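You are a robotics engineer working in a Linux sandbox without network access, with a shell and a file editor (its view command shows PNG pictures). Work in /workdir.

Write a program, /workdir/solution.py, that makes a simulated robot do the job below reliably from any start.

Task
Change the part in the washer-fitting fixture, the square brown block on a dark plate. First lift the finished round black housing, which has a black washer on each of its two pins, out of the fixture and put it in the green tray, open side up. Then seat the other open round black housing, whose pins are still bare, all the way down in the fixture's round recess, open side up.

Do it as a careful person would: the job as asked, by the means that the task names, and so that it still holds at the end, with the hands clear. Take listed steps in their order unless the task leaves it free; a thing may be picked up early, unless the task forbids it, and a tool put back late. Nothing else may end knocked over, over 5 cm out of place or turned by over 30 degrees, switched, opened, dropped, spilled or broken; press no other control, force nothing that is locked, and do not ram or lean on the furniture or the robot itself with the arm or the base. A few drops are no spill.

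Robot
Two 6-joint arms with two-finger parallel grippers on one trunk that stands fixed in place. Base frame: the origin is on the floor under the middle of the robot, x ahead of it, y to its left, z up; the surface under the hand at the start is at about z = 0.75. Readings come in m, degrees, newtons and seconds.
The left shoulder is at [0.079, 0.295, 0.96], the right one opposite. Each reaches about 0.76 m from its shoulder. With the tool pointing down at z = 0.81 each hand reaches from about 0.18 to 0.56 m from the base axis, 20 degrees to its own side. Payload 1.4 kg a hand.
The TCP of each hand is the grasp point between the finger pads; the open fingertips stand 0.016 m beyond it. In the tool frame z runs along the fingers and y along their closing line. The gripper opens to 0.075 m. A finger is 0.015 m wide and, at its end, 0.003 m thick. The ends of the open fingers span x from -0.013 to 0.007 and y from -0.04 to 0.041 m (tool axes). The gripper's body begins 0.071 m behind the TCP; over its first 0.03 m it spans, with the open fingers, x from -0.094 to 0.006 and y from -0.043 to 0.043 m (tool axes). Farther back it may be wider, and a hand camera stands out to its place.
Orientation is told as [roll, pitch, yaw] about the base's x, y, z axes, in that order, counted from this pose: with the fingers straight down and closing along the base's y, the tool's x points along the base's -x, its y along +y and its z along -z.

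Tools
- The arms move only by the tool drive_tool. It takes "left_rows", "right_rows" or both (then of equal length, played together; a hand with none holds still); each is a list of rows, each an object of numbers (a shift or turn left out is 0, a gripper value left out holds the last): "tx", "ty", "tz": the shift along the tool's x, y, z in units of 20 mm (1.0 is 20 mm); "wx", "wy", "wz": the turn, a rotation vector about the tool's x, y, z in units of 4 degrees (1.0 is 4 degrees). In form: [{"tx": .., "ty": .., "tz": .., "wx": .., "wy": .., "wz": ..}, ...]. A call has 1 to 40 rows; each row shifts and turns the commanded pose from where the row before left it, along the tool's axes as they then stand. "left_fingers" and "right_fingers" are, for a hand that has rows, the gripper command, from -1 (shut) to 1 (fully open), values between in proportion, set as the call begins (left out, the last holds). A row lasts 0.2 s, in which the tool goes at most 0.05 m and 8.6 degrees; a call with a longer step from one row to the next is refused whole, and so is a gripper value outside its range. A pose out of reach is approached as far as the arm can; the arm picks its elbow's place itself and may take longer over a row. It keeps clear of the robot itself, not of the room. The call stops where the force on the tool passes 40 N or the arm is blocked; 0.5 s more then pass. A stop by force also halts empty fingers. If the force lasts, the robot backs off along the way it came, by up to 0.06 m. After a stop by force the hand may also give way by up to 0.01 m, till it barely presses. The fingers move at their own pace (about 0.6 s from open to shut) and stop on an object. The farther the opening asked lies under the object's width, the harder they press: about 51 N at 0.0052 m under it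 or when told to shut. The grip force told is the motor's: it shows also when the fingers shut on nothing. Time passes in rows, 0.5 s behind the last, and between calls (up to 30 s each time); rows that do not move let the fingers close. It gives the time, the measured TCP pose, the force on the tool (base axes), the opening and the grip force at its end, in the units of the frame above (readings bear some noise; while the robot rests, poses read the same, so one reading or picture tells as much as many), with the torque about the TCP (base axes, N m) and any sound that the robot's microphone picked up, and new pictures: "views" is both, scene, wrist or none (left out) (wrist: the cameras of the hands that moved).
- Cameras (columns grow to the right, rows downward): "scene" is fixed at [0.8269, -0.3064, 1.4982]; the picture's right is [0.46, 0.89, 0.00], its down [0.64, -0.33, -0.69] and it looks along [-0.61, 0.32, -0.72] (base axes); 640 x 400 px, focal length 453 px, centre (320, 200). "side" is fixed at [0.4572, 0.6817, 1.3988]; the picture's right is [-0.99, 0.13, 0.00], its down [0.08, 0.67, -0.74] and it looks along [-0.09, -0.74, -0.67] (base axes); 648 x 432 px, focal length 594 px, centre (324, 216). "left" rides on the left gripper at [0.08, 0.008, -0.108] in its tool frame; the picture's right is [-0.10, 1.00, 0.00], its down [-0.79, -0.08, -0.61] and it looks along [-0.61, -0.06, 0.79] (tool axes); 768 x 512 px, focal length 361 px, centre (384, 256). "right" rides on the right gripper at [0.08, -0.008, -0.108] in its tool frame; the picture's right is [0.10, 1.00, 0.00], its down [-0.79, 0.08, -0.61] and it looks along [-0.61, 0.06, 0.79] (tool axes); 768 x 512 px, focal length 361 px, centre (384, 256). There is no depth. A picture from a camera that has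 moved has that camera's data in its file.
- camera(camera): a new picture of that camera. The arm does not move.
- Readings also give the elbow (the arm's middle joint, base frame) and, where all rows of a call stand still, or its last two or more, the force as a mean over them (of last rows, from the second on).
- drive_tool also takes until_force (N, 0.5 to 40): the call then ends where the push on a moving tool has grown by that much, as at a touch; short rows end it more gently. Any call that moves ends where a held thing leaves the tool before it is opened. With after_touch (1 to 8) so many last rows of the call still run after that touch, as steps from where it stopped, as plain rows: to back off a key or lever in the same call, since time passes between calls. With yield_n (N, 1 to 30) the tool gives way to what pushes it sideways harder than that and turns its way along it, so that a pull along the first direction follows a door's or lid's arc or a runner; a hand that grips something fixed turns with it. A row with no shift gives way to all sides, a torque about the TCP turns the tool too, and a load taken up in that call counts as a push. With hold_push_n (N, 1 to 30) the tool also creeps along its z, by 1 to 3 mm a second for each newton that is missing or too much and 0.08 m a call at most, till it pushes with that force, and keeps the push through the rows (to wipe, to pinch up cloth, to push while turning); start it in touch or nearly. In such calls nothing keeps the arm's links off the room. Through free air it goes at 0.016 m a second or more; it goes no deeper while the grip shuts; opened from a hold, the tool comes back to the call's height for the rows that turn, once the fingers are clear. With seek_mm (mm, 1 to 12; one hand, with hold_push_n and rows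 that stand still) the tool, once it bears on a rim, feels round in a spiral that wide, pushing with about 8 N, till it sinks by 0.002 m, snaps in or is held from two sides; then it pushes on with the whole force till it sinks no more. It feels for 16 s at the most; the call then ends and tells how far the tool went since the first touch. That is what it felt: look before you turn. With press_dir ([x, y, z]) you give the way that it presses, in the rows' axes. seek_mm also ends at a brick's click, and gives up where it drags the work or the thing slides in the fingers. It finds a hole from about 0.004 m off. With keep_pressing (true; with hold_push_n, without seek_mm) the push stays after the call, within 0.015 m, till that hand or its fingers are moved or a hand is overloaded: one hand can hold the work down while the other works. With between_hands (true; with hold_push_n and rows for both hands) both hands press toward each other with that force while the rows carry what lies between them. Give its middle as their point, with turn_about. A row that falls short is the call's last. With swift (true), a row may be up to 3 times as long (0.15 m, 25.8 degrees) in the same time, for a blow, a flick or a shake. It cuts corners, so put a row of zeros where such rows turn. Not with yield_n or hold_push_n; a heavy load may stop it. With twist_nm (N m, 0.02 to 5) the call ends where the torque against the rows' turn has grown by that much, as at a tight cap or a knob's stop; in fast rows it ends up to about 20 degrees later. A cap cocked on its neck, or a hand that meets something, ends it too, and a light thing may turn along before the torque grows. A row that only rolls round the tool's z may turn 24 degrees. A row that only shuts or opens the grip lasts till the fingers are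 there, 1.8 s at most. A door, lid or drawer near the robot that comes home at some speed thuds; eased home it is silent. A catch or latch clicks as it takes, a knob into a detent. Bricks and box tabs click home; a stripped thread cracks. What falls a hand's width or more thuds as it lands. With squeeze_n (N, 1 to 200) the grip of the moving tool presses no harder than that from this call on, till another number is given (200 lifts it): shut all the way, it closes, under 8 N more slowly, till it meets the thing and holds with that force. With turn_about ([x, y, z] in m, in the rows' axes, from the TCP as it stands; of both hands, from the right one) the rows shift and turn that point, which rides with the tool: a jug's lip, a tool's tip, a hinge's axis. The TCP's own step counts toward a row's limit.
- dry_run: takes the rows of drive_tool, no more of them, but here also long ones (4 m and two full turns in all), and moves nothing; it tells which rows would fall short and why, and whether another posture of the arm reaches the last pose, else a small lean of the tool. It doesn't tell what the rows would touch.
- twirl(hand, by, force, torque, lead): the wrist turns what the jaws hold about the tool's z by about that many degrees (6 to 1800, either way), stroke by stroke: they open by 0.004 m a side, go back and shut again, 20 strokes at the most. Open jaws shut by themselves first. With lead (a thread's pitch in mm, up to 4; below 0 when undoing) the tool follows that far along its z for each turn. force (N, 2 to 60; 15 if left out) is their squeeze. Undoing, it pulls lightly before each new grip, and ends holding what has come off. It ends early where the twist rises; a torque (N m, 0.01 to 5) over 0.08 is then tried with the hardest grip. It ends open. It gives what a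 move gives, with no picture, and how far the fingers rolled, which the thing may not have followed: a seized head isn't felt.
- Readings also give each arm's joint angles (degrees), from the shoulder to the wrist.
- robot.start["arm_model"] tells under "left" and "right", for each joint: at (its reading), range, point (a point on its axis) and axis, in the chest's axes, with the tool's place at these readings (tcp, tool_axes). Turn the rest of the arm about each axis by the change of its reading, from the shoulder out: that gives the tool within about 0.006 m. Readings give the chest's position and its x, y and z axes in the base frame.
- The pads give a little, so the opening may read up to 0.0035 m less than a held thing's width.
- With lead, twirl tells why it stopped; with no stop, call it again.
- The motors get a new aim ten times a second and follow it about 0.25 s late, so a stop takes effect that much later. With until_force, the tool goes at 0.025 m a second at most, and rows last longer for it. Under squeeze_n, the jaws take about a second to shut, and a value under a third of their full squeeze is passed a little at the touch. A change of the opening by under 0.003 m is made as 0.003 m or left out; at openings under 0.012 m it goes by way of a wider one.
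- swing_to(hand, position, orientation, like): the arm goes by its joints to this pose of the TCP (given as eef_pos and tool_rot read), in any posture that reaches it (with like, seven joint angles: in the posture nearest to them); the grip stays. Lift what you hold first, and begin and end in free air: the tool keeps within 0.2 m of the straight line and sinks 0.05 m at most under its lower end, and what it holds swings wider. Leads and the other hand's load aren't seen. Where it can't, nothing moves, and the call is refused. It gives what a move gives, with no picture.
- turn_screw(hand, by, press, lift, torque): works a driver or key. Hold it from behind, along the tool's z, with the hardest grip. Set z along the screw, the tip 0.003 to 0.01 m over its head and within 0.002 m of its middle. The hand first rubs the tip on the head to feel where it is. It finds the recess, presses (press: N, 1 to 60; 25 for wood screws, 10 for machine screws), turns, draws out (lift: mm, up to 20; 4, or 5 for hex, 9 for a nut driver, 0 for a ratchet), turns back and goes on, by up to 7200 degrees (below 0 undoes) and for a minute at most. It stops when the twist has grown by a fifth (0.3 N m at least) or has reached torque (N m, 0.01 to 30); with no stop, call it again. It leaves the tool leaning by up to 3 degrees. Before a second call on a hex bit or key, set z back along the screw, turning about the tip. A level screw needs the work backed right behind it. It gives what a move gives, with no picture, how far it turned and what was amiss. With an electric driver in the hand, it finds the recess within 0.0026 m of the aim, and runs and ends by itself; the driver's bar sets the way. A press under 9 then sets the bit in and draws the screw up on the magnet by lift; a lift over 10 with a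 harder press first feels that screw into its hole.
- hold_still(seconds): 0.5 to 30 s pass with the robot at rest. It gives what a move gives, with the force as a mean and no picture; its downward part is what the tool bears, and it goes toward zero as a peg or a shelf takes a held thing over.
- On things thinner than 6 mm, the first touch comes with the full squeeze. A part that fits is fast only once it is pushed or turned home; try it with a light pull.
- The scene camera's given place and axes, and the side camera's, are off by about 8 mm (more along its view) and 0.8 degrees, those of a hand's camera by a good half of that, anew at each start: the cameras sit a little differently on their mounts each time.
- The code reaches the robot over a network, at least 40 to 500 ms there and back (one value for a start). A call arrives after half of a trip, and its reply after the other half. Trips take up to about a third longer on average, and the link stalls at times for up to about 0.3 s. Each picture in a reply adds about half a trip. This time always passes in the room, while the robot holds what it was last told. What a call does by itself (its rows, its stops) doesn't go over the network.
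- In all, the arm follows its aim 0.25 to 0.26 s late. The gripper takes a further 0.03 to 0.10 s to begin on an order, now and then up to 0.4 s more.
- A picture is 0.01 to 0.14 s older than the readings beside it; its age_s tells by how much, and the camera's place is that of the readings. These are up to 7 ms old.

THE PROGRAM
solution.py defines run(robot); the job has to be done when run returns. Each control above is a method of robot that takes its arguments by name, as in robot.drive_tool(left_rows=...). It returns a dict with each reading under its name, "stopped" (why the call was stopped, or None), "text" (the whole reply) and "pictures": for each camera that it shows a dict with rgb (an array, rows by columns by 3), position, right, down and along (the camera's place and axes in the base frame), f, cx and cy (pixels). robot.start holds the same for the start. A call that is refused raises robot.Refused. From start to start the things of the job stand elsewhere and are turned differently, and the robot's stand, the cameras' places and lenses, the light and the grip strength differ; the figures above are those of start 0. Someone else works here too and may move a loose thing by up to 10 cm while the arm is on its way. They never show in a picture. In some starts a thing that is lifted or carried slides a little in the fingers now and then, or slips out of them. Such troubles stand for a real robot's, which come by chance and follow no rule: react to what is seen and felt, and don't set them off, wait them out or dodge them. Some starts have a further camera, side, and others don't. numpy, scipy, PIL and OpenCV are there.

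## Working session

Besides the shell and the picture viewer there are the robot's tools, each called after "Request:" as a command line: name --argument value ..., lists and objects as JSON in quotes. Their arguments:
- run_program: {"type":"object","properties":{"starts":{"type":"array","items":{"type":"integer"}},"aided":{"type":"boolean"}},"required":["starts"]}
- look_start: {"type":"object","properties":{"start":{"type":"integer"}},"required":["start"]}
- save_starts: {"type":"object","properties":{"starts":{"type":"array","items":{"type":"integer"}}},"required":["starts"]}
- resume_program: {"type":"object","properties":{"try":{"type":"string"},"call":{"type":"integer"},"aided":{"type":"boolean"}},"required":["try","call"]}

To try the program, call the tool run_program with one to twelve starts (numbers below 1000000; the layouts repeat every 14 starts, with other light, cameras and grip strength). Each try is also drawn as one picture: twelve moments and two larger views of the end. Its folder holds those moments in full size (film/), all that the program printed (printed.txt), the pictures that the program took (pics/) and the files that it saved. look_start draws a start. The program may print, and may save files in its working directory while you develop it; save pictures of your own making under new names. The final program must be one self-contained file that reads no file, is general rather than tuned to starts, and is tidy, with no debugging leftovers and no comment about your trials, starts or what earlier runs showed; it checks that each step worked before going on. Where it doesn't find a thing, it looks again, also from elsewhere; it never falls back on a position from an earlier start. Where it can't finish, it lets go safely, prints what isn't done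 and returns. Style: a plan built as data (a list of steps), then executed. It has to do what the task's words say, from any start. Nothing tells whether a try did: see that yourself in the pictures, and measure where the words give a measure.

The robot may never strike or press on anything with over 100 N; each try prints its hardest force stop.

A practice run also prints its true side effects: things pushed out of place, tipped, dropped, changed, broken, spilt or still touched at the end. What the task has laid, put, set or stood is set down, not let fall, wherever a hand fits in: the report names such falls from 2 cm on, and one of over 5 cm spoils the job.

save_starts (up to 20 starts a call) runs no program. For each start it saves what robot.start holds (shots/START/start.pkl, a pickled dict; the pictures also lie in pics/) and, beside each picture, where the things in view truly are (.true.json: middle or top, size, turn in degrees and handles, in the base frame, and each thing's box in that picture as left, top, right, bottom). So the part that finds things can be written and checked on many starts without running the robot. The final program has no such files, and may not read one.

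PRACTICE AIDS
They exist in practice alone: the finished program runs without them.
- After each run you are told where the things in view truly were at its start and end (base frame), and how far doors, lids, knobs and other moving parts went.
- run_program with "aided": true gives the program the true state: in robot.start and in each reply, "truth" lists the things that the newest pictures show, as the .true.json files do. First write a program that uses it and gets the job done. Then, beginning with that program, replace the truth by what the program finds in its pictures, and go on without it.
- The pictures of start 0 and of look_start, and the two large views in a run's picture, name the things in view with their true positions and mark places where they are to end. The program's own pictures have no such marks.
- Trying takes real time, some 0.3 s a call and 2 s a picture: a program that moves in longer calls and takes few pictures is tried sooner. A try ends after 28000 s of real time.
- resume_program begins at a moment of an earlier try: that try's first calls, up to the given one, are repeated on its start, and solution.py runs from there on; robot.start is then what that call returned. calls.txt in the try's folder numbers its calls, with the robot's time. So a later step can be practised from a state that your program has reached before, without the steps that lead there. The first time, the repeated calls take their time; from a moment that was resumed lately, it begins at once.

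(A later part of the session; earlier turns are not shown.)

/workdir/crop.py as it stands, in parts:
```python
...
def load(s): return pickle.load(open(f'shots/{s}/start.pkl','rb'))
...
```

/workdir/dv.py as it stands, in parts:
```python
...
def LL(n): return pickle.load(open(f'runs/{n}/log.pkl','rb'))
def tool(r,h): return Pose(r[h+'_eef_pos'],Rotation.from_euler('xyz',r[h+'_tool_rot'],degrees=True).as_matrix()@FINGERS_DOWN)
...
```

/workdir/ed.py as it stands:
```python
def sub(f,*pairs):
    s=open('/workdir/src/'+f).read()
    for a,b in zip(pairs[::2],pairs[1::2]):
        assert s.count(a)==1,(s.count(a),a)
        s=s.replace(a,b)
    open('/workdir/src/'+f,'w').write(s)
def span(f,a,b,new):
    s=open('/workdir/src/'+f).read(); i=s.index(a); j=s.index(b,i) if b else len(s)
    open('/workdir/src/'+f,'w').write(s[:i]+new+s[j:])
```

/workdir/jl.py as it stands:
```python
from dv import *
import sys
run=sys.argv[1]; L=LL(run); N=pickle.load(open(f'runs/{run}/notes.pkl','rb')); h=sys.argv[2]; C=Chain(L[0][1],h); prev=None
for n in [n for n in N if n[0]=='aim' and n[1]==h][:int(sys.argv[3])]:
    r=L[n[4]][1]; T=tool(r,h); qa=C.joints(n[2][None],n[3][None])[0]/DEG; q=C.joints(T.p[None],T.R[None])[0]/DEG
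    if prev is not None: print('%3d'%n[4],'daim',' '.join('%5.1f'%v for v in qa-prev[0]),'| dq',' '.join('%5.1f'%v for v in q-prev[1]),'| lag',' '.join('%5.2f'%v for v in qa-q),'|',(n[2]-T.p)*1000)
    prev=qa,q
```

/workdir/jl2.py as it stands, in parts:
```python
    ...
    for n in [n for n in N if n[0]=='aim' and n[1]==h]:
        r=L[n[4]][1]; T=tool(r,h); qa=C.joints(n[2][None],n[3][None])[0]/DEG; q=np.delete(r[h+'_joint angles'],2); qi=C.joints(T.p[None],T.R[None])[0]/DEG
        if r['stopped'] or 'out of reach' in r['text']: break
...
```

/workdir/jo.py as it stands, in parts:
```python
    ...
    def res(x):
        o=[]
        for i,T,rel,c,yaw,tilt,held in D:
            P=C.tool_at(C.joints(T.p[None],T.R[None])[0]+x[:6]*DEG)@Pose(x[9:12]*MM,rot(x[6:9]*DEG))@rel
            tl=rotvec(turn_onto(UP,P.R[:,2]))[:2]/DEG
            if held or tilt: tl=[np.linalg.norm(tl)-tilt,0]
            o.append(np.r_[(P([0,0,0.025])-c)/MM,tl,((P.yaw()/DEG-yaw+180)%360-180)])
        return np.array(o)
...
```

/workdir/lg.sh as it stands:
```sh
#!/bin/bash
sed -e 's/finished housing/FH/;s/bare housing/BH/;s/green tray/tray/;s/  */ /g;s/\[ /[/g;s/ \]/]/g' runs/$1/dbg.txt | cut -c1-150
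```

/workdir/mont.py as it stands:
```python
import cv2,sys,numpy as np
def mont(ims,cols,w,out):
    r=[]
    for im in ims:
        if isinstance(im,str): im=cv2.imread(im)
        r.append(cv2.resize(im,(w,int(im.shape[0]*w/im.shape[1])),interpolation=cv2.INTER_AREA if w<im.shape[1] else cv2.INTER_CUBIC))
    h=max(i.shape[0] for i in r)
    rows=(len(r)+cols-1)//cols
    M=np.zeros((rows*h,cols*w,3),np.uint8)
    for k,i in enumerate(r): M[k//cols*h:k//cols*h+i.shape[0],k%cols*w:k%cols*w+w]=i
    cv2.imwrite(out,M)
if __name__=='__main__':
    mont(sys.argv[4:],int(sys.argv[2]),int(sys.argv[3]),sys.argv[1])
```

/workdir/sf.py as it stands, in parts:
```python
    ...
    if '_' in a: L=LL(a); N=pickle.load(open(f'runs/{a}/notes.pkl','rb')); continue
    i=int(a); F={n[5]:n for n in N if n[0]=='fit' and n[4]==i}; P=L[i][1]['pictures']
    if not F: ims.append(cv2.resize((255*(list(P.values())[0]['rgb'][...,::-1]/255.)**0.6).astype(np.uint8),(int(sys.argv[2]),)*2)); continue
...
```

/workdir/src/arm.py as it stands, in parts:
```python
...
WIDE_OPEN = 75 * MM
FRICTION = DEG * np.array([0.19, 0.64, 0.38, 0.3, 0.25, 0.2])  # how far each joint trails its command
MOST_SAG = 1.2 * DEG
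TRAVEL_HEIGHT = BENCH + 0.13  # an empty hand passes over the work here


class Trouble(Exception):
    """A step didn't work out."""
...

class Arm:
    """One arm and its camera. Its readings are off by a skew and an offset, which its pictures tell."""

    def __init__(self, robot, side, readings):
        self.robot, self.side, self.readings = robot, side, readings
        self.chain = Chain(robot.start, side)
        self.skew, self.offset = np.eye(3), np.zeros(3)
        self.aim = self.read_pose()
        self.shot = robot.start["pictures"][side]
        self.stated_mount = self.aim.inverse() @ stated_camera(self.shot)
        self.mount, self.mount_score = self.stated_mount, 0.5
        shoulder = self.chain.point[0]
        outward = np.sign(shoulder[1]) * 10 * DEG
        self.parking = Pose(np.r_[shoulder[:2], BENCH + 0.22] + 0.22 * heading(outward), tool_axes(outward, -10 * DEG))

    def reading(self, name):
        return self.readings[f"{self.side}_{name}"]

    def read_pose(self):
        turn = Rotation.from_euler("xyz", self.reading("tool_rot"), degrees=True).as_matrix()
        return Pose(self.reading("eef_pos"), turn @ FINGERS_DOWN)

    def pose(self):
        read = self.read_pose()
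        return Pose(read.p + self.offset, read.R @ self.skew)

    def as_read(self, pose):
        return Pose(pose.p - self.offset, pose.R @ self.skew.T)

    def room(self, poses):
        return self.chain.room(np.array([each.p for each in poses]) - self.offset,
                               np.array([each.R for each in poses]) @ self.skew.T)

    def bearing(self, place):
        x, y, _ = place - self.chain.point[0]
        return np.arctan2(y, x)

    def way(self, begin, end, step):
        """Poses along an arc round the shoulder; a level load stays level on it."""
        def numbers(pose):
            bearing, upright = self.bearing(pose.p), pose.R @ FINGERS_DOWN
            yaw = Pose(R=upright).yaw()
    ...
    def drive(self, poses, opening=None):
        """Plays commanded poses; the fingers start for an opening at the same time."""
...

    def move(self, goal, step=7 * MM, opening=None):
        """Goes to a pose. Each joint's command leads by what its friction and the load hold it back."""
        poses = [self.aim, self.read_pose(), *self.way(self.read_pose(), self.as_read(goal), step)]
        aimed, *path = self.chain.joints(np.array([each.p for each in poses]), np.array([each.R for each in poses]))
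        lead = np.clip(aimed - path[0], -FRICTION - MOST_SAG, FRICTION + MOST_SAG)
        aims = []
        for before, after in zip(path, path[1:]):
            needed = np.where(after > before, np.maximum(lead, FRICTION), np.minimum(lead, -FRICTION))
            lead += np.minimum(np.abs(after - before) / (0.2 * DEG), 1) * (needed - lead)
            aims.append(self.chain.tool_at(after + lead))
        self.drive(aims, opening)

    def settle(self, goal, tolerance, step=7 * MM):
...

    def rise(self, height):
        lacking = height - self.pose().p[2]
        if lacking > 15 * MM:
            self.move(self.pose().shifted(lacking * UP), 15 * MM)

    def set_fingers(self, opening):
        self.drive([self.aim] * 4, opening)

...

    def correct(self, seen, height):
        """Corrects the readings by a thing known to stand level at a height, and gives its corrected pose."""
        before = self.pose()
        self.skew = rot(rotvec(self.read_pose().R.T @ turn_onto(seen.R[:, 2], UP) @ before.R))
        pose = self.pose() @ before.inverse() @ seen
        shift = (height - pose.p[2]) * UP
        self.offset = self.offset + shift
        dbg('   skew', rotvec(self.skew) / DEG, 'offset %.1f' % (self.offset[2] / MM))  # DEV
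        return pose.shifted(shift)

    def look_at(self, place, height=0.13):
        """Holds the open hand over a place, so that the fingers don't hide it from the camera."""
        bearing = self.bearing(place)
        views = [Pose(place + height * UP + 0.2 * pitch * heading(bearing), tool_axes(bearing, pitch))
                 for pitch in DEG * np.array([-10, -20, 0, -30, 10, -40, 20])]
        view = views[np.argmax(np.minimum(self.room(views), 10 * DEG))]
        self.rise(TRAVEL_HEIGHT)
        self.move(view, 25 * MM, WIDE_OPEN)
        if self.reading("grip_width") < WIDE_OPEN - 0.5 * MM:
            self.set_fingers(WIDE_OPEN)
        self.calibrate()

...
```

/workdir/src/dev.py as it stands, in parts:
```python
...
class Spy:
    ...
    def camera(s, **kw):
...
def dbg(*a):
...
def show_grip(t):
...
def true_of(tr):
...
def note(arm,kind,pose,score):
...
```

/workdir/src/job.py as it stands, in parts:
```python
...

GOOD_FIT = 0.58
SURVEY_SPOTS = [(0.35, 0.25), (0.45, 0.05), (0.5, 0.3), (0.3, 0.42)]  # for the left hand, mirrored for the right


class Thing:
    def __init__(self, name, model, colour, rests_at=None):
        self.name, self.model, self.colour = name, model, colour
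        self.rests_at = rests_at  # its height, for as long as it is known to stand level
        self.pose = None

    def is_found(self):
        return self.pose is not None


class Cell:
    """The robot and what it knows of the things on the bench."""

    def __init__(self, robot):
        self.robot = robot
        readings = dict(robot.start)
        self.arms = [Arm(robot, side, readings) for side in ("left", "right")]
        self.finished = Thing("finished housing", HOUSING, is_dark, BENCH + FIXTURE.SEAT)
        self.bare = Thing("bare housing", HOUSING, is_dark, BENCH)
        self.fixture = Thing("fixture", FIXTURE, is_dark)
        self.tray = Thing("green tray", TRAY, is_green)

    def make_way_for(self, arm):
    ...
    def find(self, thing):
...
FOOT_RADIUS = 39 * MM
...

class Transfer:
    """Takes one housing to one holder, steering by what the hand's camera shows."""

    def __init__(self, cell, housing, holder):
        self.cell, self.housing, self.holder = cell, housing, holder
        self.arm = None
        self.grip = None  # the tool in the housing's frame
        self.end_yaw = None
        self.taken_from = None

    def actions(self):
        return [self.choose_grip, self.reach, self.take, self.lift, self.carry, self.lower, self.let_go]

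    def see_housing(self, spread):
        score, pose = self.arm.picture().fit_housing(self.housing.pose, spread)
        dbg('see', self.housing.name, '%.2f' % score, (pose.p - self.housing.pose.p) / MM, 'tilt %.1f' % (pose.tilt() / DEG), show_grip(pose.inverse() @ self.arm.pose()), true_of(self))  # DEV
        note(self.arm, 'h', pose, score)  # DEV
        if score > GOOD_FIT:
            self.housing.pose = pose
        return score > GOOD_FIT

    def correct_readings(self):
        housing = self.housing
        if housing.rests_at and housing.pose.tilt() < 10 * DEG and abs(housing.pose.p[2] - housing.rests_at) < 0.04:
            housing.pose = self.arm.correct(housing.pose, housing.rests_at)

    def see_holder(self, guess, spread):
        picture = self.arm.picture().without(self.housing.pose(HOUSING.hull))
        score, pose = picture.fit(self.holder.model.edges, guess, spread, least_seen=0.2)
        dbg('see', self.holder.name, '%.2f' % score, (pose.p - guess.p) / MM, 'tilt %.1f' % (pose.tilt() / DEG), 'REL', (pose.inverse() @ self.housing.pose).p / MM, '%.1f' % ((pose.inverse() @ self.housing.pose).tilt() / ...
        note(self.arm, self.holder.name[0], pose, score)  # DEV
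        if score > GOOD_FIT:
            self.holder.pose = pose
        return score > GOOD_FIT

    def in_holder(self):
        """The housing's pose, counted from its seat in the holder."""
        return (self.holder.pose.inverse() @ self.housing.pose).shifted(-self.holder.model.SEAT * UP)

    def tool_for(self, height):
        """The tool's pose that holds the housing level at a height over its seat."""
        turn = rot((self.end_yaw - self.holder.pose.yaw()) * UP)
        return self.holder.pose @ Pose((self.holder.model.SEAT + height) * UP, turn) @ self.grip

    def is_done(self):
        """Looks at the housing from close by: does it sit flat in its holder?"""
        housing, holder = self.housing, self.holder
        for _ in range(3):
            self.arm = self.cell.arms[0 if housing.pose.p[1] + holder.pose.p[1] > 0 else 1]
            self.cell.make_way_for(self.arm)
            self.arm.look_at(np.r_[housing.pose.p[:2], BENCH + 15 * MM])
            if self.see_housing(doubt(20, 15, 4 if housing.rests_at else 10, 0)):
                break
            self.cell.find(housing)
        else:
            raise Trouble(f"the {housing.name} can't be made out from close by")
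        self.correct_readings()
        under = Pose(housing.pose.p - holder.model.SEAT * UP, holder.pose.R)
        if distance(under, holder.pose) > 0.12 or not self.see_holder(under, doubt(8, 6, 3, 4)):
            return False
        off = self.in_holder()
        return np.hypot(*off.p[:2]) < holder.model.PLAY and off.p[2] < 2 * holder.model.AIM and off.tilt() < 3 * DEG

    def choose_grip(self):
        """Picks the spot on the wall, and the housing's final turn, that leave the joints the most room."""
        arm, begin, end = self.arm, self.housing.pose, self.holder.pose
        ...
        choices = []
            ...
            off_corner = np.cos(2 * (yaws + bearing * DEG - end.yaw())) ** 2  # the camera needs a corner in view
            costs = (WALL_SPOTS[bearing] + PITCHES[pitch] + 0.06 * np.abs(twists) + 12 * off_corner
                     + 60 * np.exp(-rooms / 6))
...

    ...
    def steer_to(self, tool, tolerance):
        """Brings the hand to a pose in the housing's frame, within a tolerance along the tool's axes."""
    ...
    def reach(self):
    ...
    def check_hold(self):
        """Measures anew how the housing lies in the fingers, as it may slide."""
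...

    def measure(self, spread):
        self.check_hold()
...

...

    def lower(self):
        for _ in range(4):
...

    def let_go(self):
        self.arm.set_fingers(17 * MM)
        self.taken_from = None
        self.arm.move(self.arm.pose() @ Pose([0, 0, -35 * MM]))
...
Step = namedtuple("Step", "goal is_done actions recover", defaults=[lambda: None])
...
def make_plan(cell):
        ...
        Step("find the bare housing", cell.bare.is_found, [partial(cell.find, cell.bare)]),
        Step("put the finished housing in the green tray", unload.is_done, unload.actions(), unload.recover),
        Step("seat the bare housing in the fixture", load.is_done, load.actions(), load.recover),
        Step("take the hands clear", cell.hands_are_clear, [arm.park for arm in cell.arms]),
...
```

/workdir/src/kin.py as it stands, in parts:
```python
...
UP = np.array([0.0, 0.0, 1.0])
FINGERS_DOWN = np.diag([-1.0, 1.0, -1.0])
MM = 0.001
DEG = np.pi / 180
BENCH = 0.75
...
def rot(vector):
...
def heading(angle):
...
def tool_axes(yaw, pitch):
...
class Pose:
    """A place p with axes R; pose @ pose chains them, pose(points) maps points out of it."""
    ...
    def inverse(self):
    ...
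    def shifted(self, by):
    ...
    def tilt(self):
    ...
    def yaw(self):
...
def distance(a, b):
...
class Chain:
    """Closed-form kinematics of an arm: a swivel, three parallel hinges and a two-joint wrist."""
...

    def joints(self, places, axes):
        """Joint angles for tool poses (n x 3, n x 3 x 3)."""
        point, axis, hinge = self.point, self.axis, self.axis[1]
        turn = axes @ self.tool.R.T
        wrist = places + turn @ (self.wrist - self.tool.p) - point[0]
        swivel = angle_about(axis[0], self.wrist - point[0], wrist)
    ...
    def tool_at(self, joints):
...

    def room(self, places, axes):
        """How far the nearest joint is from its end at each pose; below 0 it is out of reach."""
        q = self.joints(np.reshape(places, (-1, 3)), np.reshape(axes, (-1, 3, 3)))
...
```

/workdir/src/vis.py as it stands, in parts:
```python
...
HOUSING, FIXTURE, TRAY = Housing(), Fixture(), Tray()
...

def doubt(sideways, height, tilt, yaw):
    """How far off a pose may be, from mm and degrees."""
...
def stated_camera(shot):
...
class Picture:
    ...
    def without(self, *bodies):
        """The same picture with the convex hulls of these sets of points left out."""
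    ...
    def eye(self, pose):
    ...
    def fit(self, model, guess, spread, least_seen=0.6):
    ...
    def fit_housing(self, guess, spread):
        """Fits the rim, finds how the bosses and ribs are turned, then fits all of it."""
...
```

View /workdir/v/a.png

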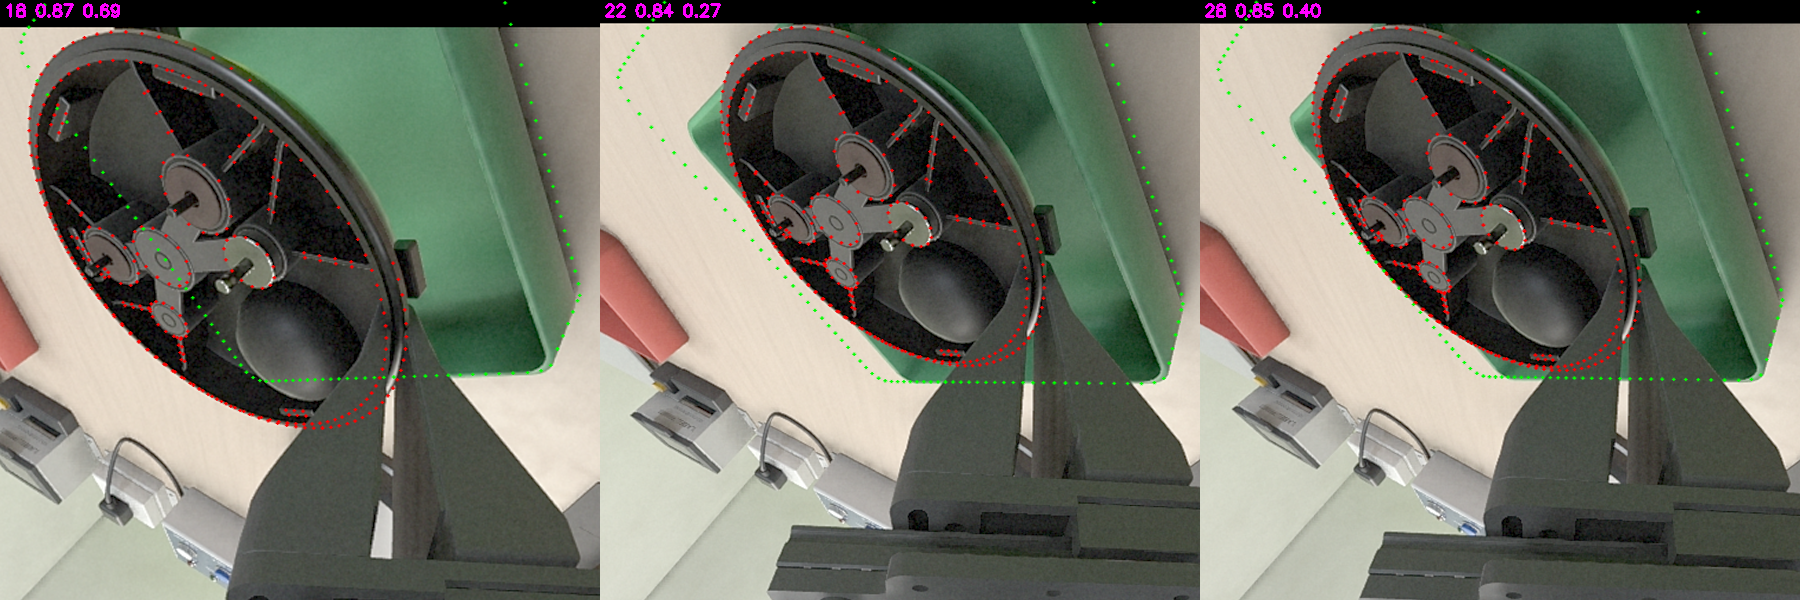

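```bash
cd /workdir && ./lg.sh 009_start0 | tail -48 | head -32
```

```text
calibrate 0.83 [8.5 3.7 -3.] [0.2 -0. -0.2]
see FH 0.85 [-4.5 0.7 -0.7] tilt 2.5 r 73.1 z 85.7 phi -58 lean 2.5 pitch -19.5 TRUE 172 256 low 25 tilt 0
-- choose_grip
GRIP r 58.0 z 34.0 phi -50 lean 24.0 pitch -12.0 room 18 twist 120
-- reach
 #184 r t 377.0 [454.8 22.2 836.8] [22.7, -9.2, -50.7] F [5.6, 3.3, -2.4] w 0.0215 0.1 
see FH 0.83 [0.1 5.1 4.4] tilt 3.2 r 78.1 z 57.8 phi -54 lean 21.3 pitch -11.0 TRUE 172 256 low 25 tilt 0
 #186 r t 379.2 [454.6 26.7 819.6] [26.4, -9.6, -51.5] F [0.1, -0.1, 1.5] w 0.0213 0.1 
 #187 r t 380.9 [457.4 28.5 825.1] [26.9, -9.8, -51.4] F [-1.6, -3.2, -1.6] w 0.0215 0.0 
 #188 r t 382.3 [457.6 27.1 823.9] [26.9, -10.1, -51.6] F [-2.9, -2.1, -1.9] w 0.0215 0.1 
see FH 0.86 [2.1 1.5 -0.7] tilt 3.1 r 75.8 z 45.6 phi -54 lean 25.2 pitch -12.1 TRUE 174 259 low 25 tilt 0
 #190 r t 384.7 [459.5 29.9 820.3] [27.0, -10.2, -52.3] F [-3.1, -4.2, 0.9] w 0.0215 0.0 
 #191 r t 386.2 [457.5 30.8 819.4] [27.0, -9.9, -51.9] F [-1.8, -1.4, -0.8] w 0.0215 0.3 
 #192 r t 387.6 [458.4 28.9 820.2] [26.7, -10.1, -52.0] F [3.3, 2.4, -3.5] w 0.0215 0.0 
see FH 0.85 [-1.6 -2.6 0.1] tilt 3.2 r 71.3 z 41.6 phi -56 lean 24.9 pitch -12.1 TRUE 171 257 low 25 tilt 0
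 #194 r t 390.0 [458.1 28.5 819.6] [27.1, -10.1, -52.1] F [-1.1, -0.6, -2.4] w 0.0215 0.4 
 #195 r t 391.5 [458.4 28.2 819.4] [27.3, -10.3, -52.2] F [1.4, 1.4, -3.6] w 0.0215 0.3 
 #196 r t 392.9 [459.1 27.9 819.1] [27.7, -10.2, -52.1] F [-0.1, 1.0, -2.6] w 0.0215 0.4 
see FH 0.84 [0. -0.7 -0.2] tilt 3.1 r 71.1 z 40.5 phi -56 lean 26.0 pitch -12.4 TRUE 171 257 low 25 tilt 0
TROUBLE the fingers don't get astride the wall of the FH
 #198 r t 395.8 [454.9 25. 863.5] [28.6, -10.1, -52.1] F [-0.5, 0.7, -2.1] w 0.0215 0.1 
 #199 r t 399.8 [454.7 27.5 862.3] [-1.6, -20.6, 39.7] F [9.6, 7.2, 0.8] w 0.075 0.0 
calibrate 0.81 [8.5 3.8 -2.9] [0.2 0. -0.1]
see FH 0.83 [-2.8 0.1 -3.5] tilt 2.5 r 74.2 z 84.1 phi -58 lean 2.4 pitch -19.6 TRUE 171 257 low 25 tilt 0
-- park
-- park
 #201 r t 402.6 [448.1 21.8 853.1] [-1.5, -20.4, 39.7] F [-0.4, 0.3, -1.1] w 0.075 0.1 
TROUBLE row 1 steps farther than a row can; nothing moved
-- park
-- park
 #202 r t 404.3 [441.7 16.7 852.4] [-1.6, -19.8, 40.0] F [-2.2, -2.2, -2.2] w 0.075 0.1 
TROUBLE row 1 steps farther than a row can; nothing moved
```

```bash
cd /workdir && python3 jl.py 009_start0 right 200 | awk -F'|' '{print substr($1,1,3), $4}' | tr -s ' ' | awk 'NR%3==0' | tr '\n' ' '; grep -n -i -E "reach|stop|TROUBLE|short|longer" runs/009_start0/dbg.txt | cut -c1-200 | head; python3 -c "
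from dv import *
print(LL('009_start0')[188][1]['text'])"
```

```text
 11 [ 1.9 3.1 -3.1]  15 [ 4.7 5.4 15.7]  21 [-1.4 -3.1 -1.1]  27 [-2.1 -4. -1.6]  33 [-2.5 -2.7 -1.7]  39 [-2.2 -3.4 -2.1]  43 [4.8 2.8 2.3]  46 [ 4.3 3.6 13.8]  49 [-2.5 -1.5 5. ]  53 [-0.3 -1.9 5.7]  58 [ 1. 1. -3.1]  62 [ 4.4 3.2 13.5]  68 [-3.2 -3.4 -2.3]  74 [-2.9 -3.2 -1.9]  80 [-1.9 -3.9 -1. ]  86 [-2.4 -2.4 -1.3]  90 [ 4.1 0.3 -0.2]  93 [ 2.3 0.2 -20.1]  96 [ -3.3 -6.5 -38.3]  99 [ 2. -2. 9.6] 105 [ 0.3 1. -2.6] 109 [ 2.6 2. 11.8] 115 [-3. -3.3 -2. ] 121 [-3.8 -3.8 -1.7] 127 [-3.8 -3.9 -2.1] 133 [-4.2 -2.7 -1.4] 137 [3.5 0.4 3.2] 140 [ 3.6 2.5 11.9] 143 [ -5.8 -3.7 -31.2] 146 [ 8.1 1.2 42.9] 151 [ 7.6 3.8 31.4] 155 [ 8.3 4. 37.1] 159 [ 7. 1. 43.5] 163 [ 4.9 0. 39.8] 167 [ 3.4 1.7 33.2] 171 [ 6.2 6.6 37.9] 175 [ 6.7 5.7 37.9] 179 [ 7.1 1.4 44.2] 184 [ 6.1 4. 40.9] 188 [ 8.1 4.2 38.7] 192 [ 8.2 5. 41.8] 196 [ 6. 3. 42.8] 201 [ 8.2 5.7 44.2] 204 [ 8.2 5.2 45.2] 22:-- reach
75:TROUBLE the finished housing doesn't go down into the green tray
90:-- reach
143:TROUBLE the finished housing doesn't go down into the green tray
159:-- reach
211:TROUBLE the finished housing doesn't go down into the green tray
220:  #144 r t 303.9 [480.   28.5 824.5] [-26.6, -12.4, 142.7] F [1.6, 0.6, 0.1] w 0.0174 0.1  right hand out of reach, approached as far as the arm can: row 1 (row 1: the arm can't take that pose fro
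227:-- reach
242:TROUBLE the fingers don't get astride the wall of the finished housing
251:-- reach
t: 382.3
left_eef_pos: [0.2754, 0.3377, 0.9706]
left_tool_rot: [-0.2, -10.6, 10.2]
left_force: [-0.4, -0.3, 0.3]
left_torque: [0.0, 0.01, 0.01]
left_grip_width: 0.075
left_grasp_force: 0.0
left_joint angles: [-10.1, -11.9, 0.0, 116.4, 64.9, 89.8, 0.1]
left_elbow: [0.0261, 0.2938, 1.2179]
right_eef_pos: [0.4576, 0.0271, 0.8239]
right_tool_rot: [26.9, -10.1, -51.6]
right_force: [-2.9, -2.1, -1.9]
right_torque: [0.07, -0.02, -0.01]
right_grip_width: 0.0215
right_grasp_force: 0.1
right_joint angles: [37.4, 38.7, 0.0, 94.1, 19.7, 98.5, 84.5]
right_elbow: [0.2069, -0.1872, 1.166]
right joints allow a turn about the tool's z of: [30.0, -210.0]
chest position: [-0.0001, 0.0001, 0.9601]
chest axes: [[1.0, 0.0, 0.0], [0.0, 1.0, 0.0], [0.0, 0.0, 1.0]]
```

```bash
cd /workdir && sed -n '211,223p' runs/009_start0/dbg.txt | cut -c1-520; python3 jl.py 009_start0 right 200 | grep -E "^ *(9[1-7]|14[1-6]) "
```

```text
TROUBLE the finished housing doesn't go down into the green tray
  #136 r t 280.0 [ 319.6 -128.6  850.5] [-24.3, -6.2, 6.0] F [-0.5, -1.4, -2.6] w 0.0033 51.1 
  #137 r t 288.8 [413.4 -40.4 845.4] [-24.5, -8.9, 86.6] F [-0.8, -1.8, -0.7] w 0.0033 50.9 
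  #138 r t 295.3 [476.8  27.3 845. ] [-24.6, -11.7, 142.3] F [-8.7, -5.3, -1.4] w 0.0032 51.0 
  #139 r t 296.4 [478.1  27.7 846.4] [-25.1, -11.9, 143.0] F [-2.1, -1.6, -2.3] w 0.0032 51.0 
  #140 r t 297.4 [480.9  30.5 848.3] [-25.9, -11.4, 142.7] F [3.8, 2.6, -1.4] w 0.0032 51.2 
  #141 r t 299.4 [479.2  29.7 824. ] [-26.0, -12.1, 142.9] F [-0.1, -1.3, 8.5] w 0.0034 50.7 
  #142 r t 300.7 [479.   29.  821.5] [-26.3, -12.5, 143.0] F [-1.9, -4.1, 11.0] w 0.0034 51.0 
  #143 r t 301.9 [478.9  28.6 820.7] [-26.3, -12.0, 142.9] F [-1.8, -3.2, 11.8] w 0.0036 51.2 
  #144 r t 303.9 [480.   28.5 824.5] [-26.6, -12.4, 142.7] F [1.6, 0.6, 0.1] w 0.0174 0.1  right hand out of reach, approached as far as the arm can: row 1 (row 1: the arm can't take that pose from this posture; short by 0.0 m and 3.0 degrees)
  #145 r t 305.7 [474.4  24.8 848.1] [-26.2, -12.6, 142.7] F [0.4, 0.4, -3.8] w 0.0174 0.0 
  #146 r t 310.1 [455.4  28.6 867.9] [-1.5, -20.3, 39.9] F [11.1, 7.1, 0.7] w 0.075 0.0 
calibrate 0.81 [ 8.5  3.7 -3. ] [ 0.2  0.  -0.2]
 91 daim  -7.6  13.0 -21.6  10.3 -30.1 -59.0 | dq  -7.8  13.0 -21.4  10.0 -29.6 -58.9 | lag -0.19  0.29 -0.47 -0.38 -0.70 -0.43 | [2.8 2.5 1.1]
 92 daim  -0.0  -1.3  -0.1  -0.7  -0.4  -0.2 | dq  -0.1  -0.1  -0.5  -0.1  -0.8  -0.5 | lag -0.13 -0.91 -0.09 -0.98 -0.39 -0.20 | [ 4.9  3.7 10.7]
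 93 daim   0.2   4.6   4.0  -7.1   0.8   0.5 | dq   0.1   1.8   2.1  -3.6   0.1   0.1 | lag -0.02  1.94  1.82 -4.48  0.33  0.25 | [  2.3   0.2 -20.1]
 94 daim   0.0   1.2   1.2  -0.5   0.2   0.2 | dq   0.1  -0.4   1.1  -1.4   0.0   0.3 | lag -0.06  3.50  1.92 -3.57  0.48  0.12 | [ -4.1  -5.7 -35.9]
 95 daim  -0.1  -0.0   0.0   0.0   0.2  -0.3 | dq  -0.1  -0.0   0.2  -0.2  -0.1  -0.1 | lag -0.03  3.54  1.75 -3.38  0.69 -0.12 | [ -3.7  -5.8 -35.6]
 96 daim   0.0   0.0   0.0   0.0   0.0   0.0 | dq   0.0  -0.1  -0.5   0.8  -0.2  -0.0 | lag -0.06  3.67  2.26 -4.17  0.88 -0.10 | [ -3.3  -6.5 -38.3]
 97 daim  -1.4  -9.4   0.5   8.8  -1.6  -1.4 | dq  -1.1  -4.8   2.1   4.5   0.0  -0.9 | lag -0.38 -0.99  0.62  0.18 -0.72 -0.50 | [-0.8 -2.1  4.9]
141 daim  -0.2   5.1   3.6  -6.6  -0.5  -0.3 | dq  -0.2   1.8   2.8  -4.4  -0.8  -0.1 | lag  0.02  1.86  1.47 -3.49  0.27 -0.24 | [  0.7  -0.2 -18.9]
142 daim   0.2   1.2   0.8  -0.2   0.5  -0.1 | dq  -0.2   0.0   0.7  -0.9  -0.5  -0.1 | lag  0.44  3.04  1.62 -2.82  1.28 -0.29 | [ -5.4  -3.8 -31.4]
143 daim   0.3  -0.0   0.1   0.0   1.0  -0.1 | dq   0.1  -0.1   0.4  -0.5   0.5   0.0 | lag  0.63  3.13  1.32 -2.36  1.76 -0.38 | [ -5.8  -3.7 -31.2]
144 daim   0.0   0.0   0.0   0.0   0.0   0.0 | dq  -0.2  -0.3  -0.3   0.3  -0.4   0.2 | lag  0.83  3.46  1.59 -2.70  2.16 -0.63 | [ -6.9  -3.6 -35. ]
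145 daim  -0.8  -8.7  -8.5  14.2  -2.2   0.6 | dq   0.0  -3.2  -0.3   4.0  -0.1  -0.0 | lag -0.01 -2.04 -6.55  7.43  0.11  0.04 | [ 6.8  4.6 44.1]
146 daim   2.8  12.8 -30.8  20.9  19.8  99.5 | dq   3.2   9.8 -25.9  18.8  19.5  99.4 | lag -0.37  1.04 -11.46  9.49  0.39  0.20 | [ 8.1  1.2 42.9]
```

```bash
cd /workdir && python3 - <<'E'
from ed import *
sub('kin.py','''    def joints(self, places, axes):
        """Joint angles for tool poses (n x 3, n x 3 x 3)."""
        point, axis, hinge = self.point, self.axis, self.axis[1]
        turn = axes @ self.tool.R.T
        wrist = places + turn''','''    def joints(self, *poses):
        """A row of joint angles for each tool pose."""
        point, axis, hinge = self.point, self.axis, self.axis[1]
        turn = np.array([each.R for each in poses]) @ self.tool.R.T
        wrist = np.array([each.p for each in poses]) + turn''')
span('kin.py','\n    def room(self, places',None,'')
E
sed -i 's/C.joints(n\[2\]\[None\],n\[3\]\[None\])/C.joints(Pose(n[2],n[3]))/; s/C.joints(T.p\[None\],T.R\[None\])/C.joints(T)/' jl.py jl2.py jo.py
python3 - <<'E'
from ed import *
span('arm.py','class Arm:','    def bearing','''class Arm:
    """One arm and its camera. Its joints truly stand off their readings by errors that its pictures tell."""

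    def __init__(self, robot, side, readings):
        self.robot, self.side, self.readings = robot, side, readings
        self.chain = Chain(robot.start, side)
        self.errors, self.error_doubt = np.zeros(6), np.diag(JOINT_ERRORS ** 2)
        self.aim, self.aim_is_known = self.read_pose(), True
        self.shot = robot.start["pictures"][side]
        self.stated_mount = self.aim.inverse() @ stated_camera(self.shot)
        self.mount, self.mount_score = self.stated_mount, GOOD_FIT
        shoulder = self.chain.point[0]
        outward = np.sign(shoulder[1]) * 10 * DEG
        self.parking = Pose(np.r_[shoulder[:2], BENCH + 0.22] + 0.22 * heading(outward), tool_axes(outward, -10 * DEG))

    def reading(self, name):
        return self.readings[f"{self.side}_{name}"]

    def read_pose(self):
        turn = Rotation.from_euler("xyz", self.reading("tool_rot"), degrees=True).as_matrix()
        return Pose(self.reading("eef_pos"), turn @ FINGERS_DOWN)

    def joints(self):
        return self.chain.joints(self.read_pose())[0] + self.errors

    def pose(self):
        return self.chain.tool_at(self.joints())

    def room(self, poses):
        """How far the nearest joint is from its end at each pose; below 0 it is out of reach."""
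        joints = self.chain.joints(*poses) - self.errors
        return np.minimum(joints - self.chain.low, self.chain.high - joints).min(axis=1)

''')
sub('arm.py','''                self.aim = self.read_pose()
''','''                self.aim, self.aim_is_known = self.read_pose(), False
''','MOST_SAG = 1.2 * DEG\n','MOST_SAG = 1.2 * DEG\nJOINT_ERRORS = DEG * np.array([0.01, 1.5, 2, 3, 3, 1])  # how far a joint may stand off its reading\n',
'''        self.rise(TRAVEL_HEIGHT)
        self.move(view, 25 * MM, WIDE_OPEN)
''','''        self.travel(view, WIDE_OPEN)
''','''            self.rise(TRAVEL_HEIGHT)
            self.move(self.parking, 35 * MM)
''','''            self.travel(self.parking)
''')
span('arm.py','    def move(','        aims = []\n        for before','''    def move(self, goal, step=7 * MM, opening=None, most_sag=MOST_SAG):
        """Goes to a pose. Each joint's command leads by what its friction and the load hold it back."""
        path = self.chain.joints(self.pose(), *self.way(self.pose(), goal, step)) - self.errors
        lead = np.clip(self.chain.joints(self.aim)[0] - path[0], -FRICTION - most_sag, FRICTION + most_sag)
''')
span('arm.py','    def rise(','    def set_fingers','''    def travel(self, goal, opening=None):
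        """Takes the empty hand up and over the work to a pose in free air."""
        lacking = TRAVEL_HEIGHT - self.pose().p[2]
        if lacking > 15 * MM:
            self.move(self.pose().shifted(lacking * UP), 15 * MM)
        self.move(goal, 25 * MM, opening, most_sag=0)
        if not self.aim_is_known:
            missed_by = self.joints() - self.chain.joints(goal)[0]
            self.aim, self.aim_is_known = self.chain.tool_at(self.chain.joints(self.aim)[0] + missed_by), True
            self.move(goal, 15 * MM)

    def relax(self):
        self.drive([self.read_pose()] * 2)

''')
span('arm.py','    def correct(','    def look_at','''    def learn_from(self, seen, height):
        """Updates the joint errors from a thing known to stand level at a height; gives its corrected pose."""
        from_tool = self.pose().inverse() @ seen

        def misfit(joints):
            pose = self.chain.tool_at(joints) @ from_tool
            return np.r_[(pose.p[2] - height) / (2 * MM), pose.R[:2, 2] / (0.4 * DEG)]

        now = misfit(self.joints())
        rates = np.transpose([(misfit(self.joints() + 1e-5 * each) - now) * 1e5 for each in np.eye(6)])
        weights = np.linalg.inv(rates @ self.error_doubt @ rates.T + np.eye(3))
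        if now @ weights @ now < 50:
            gain = self.error_doubt @ rates.T @ weights
            self.errors = self.errors - gain @ now
            self.error_doubt = self.error_doubt - gain @ rates @ self.error_doubt + np.diag(0.08 * JOINT_ERRORS) ** 2
        dbg('   learn', now, 'chi %.1f' % (now @ weights @ now), self.errors / DEG, misfit(self.joints()))  # DEV
        return self.pose() @ from_tool

''')
sub('vis.py','def doubt(','GOOD_FIT = 0.58  # the share of a thing\'s edges that a picture has to show\n\n\ndef doubt(')
sub('job.py','GOOD_FIT = 0.58\n','')
span('job.py','class Thing:','class Cell','''class Thing:
    def __init__(self, name, model, colour, rests_at=BENCH):
        self.name, self.model, self.colour = name, model, colour
        self.rests_at = rests_at  # its height, for as long as it is known to stand level
        self.pose = None

    def is_found(self):
        return self.pose is not None

    def at_rest(self):
        return Pose(np.r_[self.pose.p[:2], self.rests_at], rot(self.pose.yaw() * UP)) if self.rests_at else self.pose


''')
sub('job.py','''        self.arms = [Arm(robot, side, readings) for side in ("left", "right")]
''','''        self.arms = [Arm(robot, side, readings) for side in ("left", "right")]
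''')
span('job.py','class Transfer:','    def choose_grip','''class Transfer:
    """Takes one housing to one holder, steering by what the hand's camera shows."""

    def __init__(self, cell, housing, holder):
        self.cell, self.housing, self.holder = cell, housing, holder
        self.arm = None
        self.holder_is_measured = False
        self.grip = None  # the tool in the housing's frame
        self.end_yaw = None
        self.taken_from = None

    def actions(self):
        return [self.choose_grip, self.reach, self.take, self.lift, self.carry, self.lower, self.let_go]

    def see_housing(self, spread):
        score, pose = self.arm.picture().fit_housing(self.housing.pose, spread)
        dbg('see', self.housing.name, '%.2f' % score, (pose.p - self.housing.pose.p) / MM, 'z %.1f tilt %.1f' % (pose.p[2] / MM - 750, pose.tilt() / DEG), show_grip(pose.inverse() @ self.arm.pose()), true_of(self))  # DEV
        note(self.arm, 'h', pose, score)  # DEV
        if score > GOOD_FIT:
            self.housing.pose = pose
        return score > GOOD_FIT

    def see_holder(self, guess, spread):
        picture = self.arm.picture().without(self.housing.pose(HOUSING.hull))
        score, pose = picture.fit(self.holder.model.edges, guess, spread, least_seen=0.2)
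        dbg('see', self.holder.name, '%.2f' % score, (pose.p - guess.p) / MM, 'tilt %.1f' % (pose.tilt() / DEG), 'REL', rot(pose.yaw() * UP) @ (pose.inverse() @ self.housing.pose).p / MM, '%.1f' % ((pose.inverse() @ self.housing.pose).tilt() / DEG), true_of(self))  # DEV
        note(self.arm, self.holder.name[0], pose, score)  # DEV
        note(self.arm, 'guess', guess, spread)  # DEV
        if score > GOOD_FIT:
            self.holder.pose = pose
        return score > GOOD_FIT

    def learn_from(self, thing):
        if thing.rests_at:
            thing.pose = self.arm.learn_from(thing.pose, thing.rests_at)

    def look_closely(self, thing, see):
        for _ in range(3):
            self.cell.make_way_for(self.arm)
            self.arm.look_at(np.r_[thing.pose.p[:2], BENCH + 15 * MM])
            if see():
                return self.learn_from(thing)
            self.cell.find(thing)
        raise Trouble(f"the {thing.name} can't be made out from close by")

    def measure_holder(self):
        self.arm = self.cell.arms[0 if self.housing.pose.p[1] > self.holder.pose.p[1] > -0.09 else 1]
        self.look_closely(self.holder, lambda: self.see_holder(self.holder.at_rest(), doubt(20, 12, 4, 5)))
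        self.holder_is_measured = True

    def in_holder(self):
        """The housing's pose, counted from its seat in the holder."""
        return (self.holder.pose.inverse() @ self.housing.pose).shifted(-self.holder.model.SEAT * UP)

    def tool_for(self, height):
        """The tool's pose that holds the housing level at a height over its seat."""
        turn = rot((self.end_yaw - self.holder.pose.yaw()) * UP)
        return self.holder.pose @ Pose((self.holder.model.SEAT + height) * UP, turn) @ self.grip

    def is_done(self):
        """Looks at the housing from close by: does it sit flat in its holder?"""
        housing, holder = self.housing, self.holder
        self.look_closely(housing, lambda: self.see_housing(doubt(20, 15, 4 if housing.rests_at else 10, 0)))
        under = Pose(housing.pose.p - holder.model.SEAT * UP, holder.pose.R)
        if distance(under, holder.pose) > 0.12 or not self.see_holder(under, doubt(8, 6, 3, 4)):
            return False
        off = self.in_holder()
        return np.hypot(*off.p[:2]) < holder.model.PLAY and off.p[2] < 2 * holder.model.AIM and off.tilt() < 3 * DEG

''')
sub('job.py','''        self.arm = self.cell.arms[0 if self.housing.pose.p[1] > self.holder.pose.p[1] > -0.09 else 1]
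''','''        ends = self.housing.pose, self.holder.pose
        self.arm = min(self.cell.arms, key=lambda arm: max(distance(arm.parking, end) for end in ends))
''','''        self.correct_readings()
        self.steer_to(short''','''        self.learn_from(self.housing)
        self.steer_to(short''','0.06 * np.abs(twists)','0.1 * np.abs(twists)',
'''        self.arm.set_fingers(17 * MM)
''','''        self.arm.relax()
        self.arm.set_fingers(17 * MM)
''')
span('job.py','    def measure(self','    def lower(','''    def measure(self, sideways):
        self.check_hold()
        return self.see_holder(self.holder.at_rest(), doubt(sideways, 2.5, 0.7, 0.3 * sideways))

    def line_up(self):
        """Brings the housing's foot just over the holder's opening."""
        model = self.holder.model
        height = model.TOP - model.SEAT + 4 * MM
        for look in range(5):
            if not self.measure(3 if look else 12):
                return False
            off = self.in_holder()
            if look and np.hypot(*off.p[:2]) < model.AIM and off.p[2] < height + 5 * MM:
                break
            self.arm.settle(self.tool_for(height), model.AIM)
        return True

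    def sink(self):
        """Lets the housing down until its foot stands on the seat."""
        for _ in range(4):
            self.arm.move(self.tool_for(max(-2 * MM, self.in_holder().p[2] - 28 * MM)), 4 * MM)
            if not self.measure(3):
                return False
            off = self.in_holder()
            if np.hypot(*off.p[:2]) > self.holder.model.PLAY or off.tilt() > 6 * DEG:
                return False
            if off.p[2] - FOOT_RADIUS * off.tilt() < 1.5 * MM:
                return True
        return False

''')
sub('job.py','''        Step("put the finished''','''        Step("look at the tray from close by", lambda: unload.holder_is_measured, [unload.measure_holder]),
        Step("put the finished''','''        Step("seat the bare''','''        Step("look at the empty fixture from close by", lambda: load.holder_is_measured, [load.measure_holder]),
        Step("seat the bare''')
E
sed -i "s/if n\[0\]=='fit' and n\[4\]==i}/if n[0]=='fit' and n[4]==i and n[5]!='guess'}/" sf.py; ./mk.sh; rm -rf runs/008* runs/00[45]*
```

```text
1018 solution.py
```

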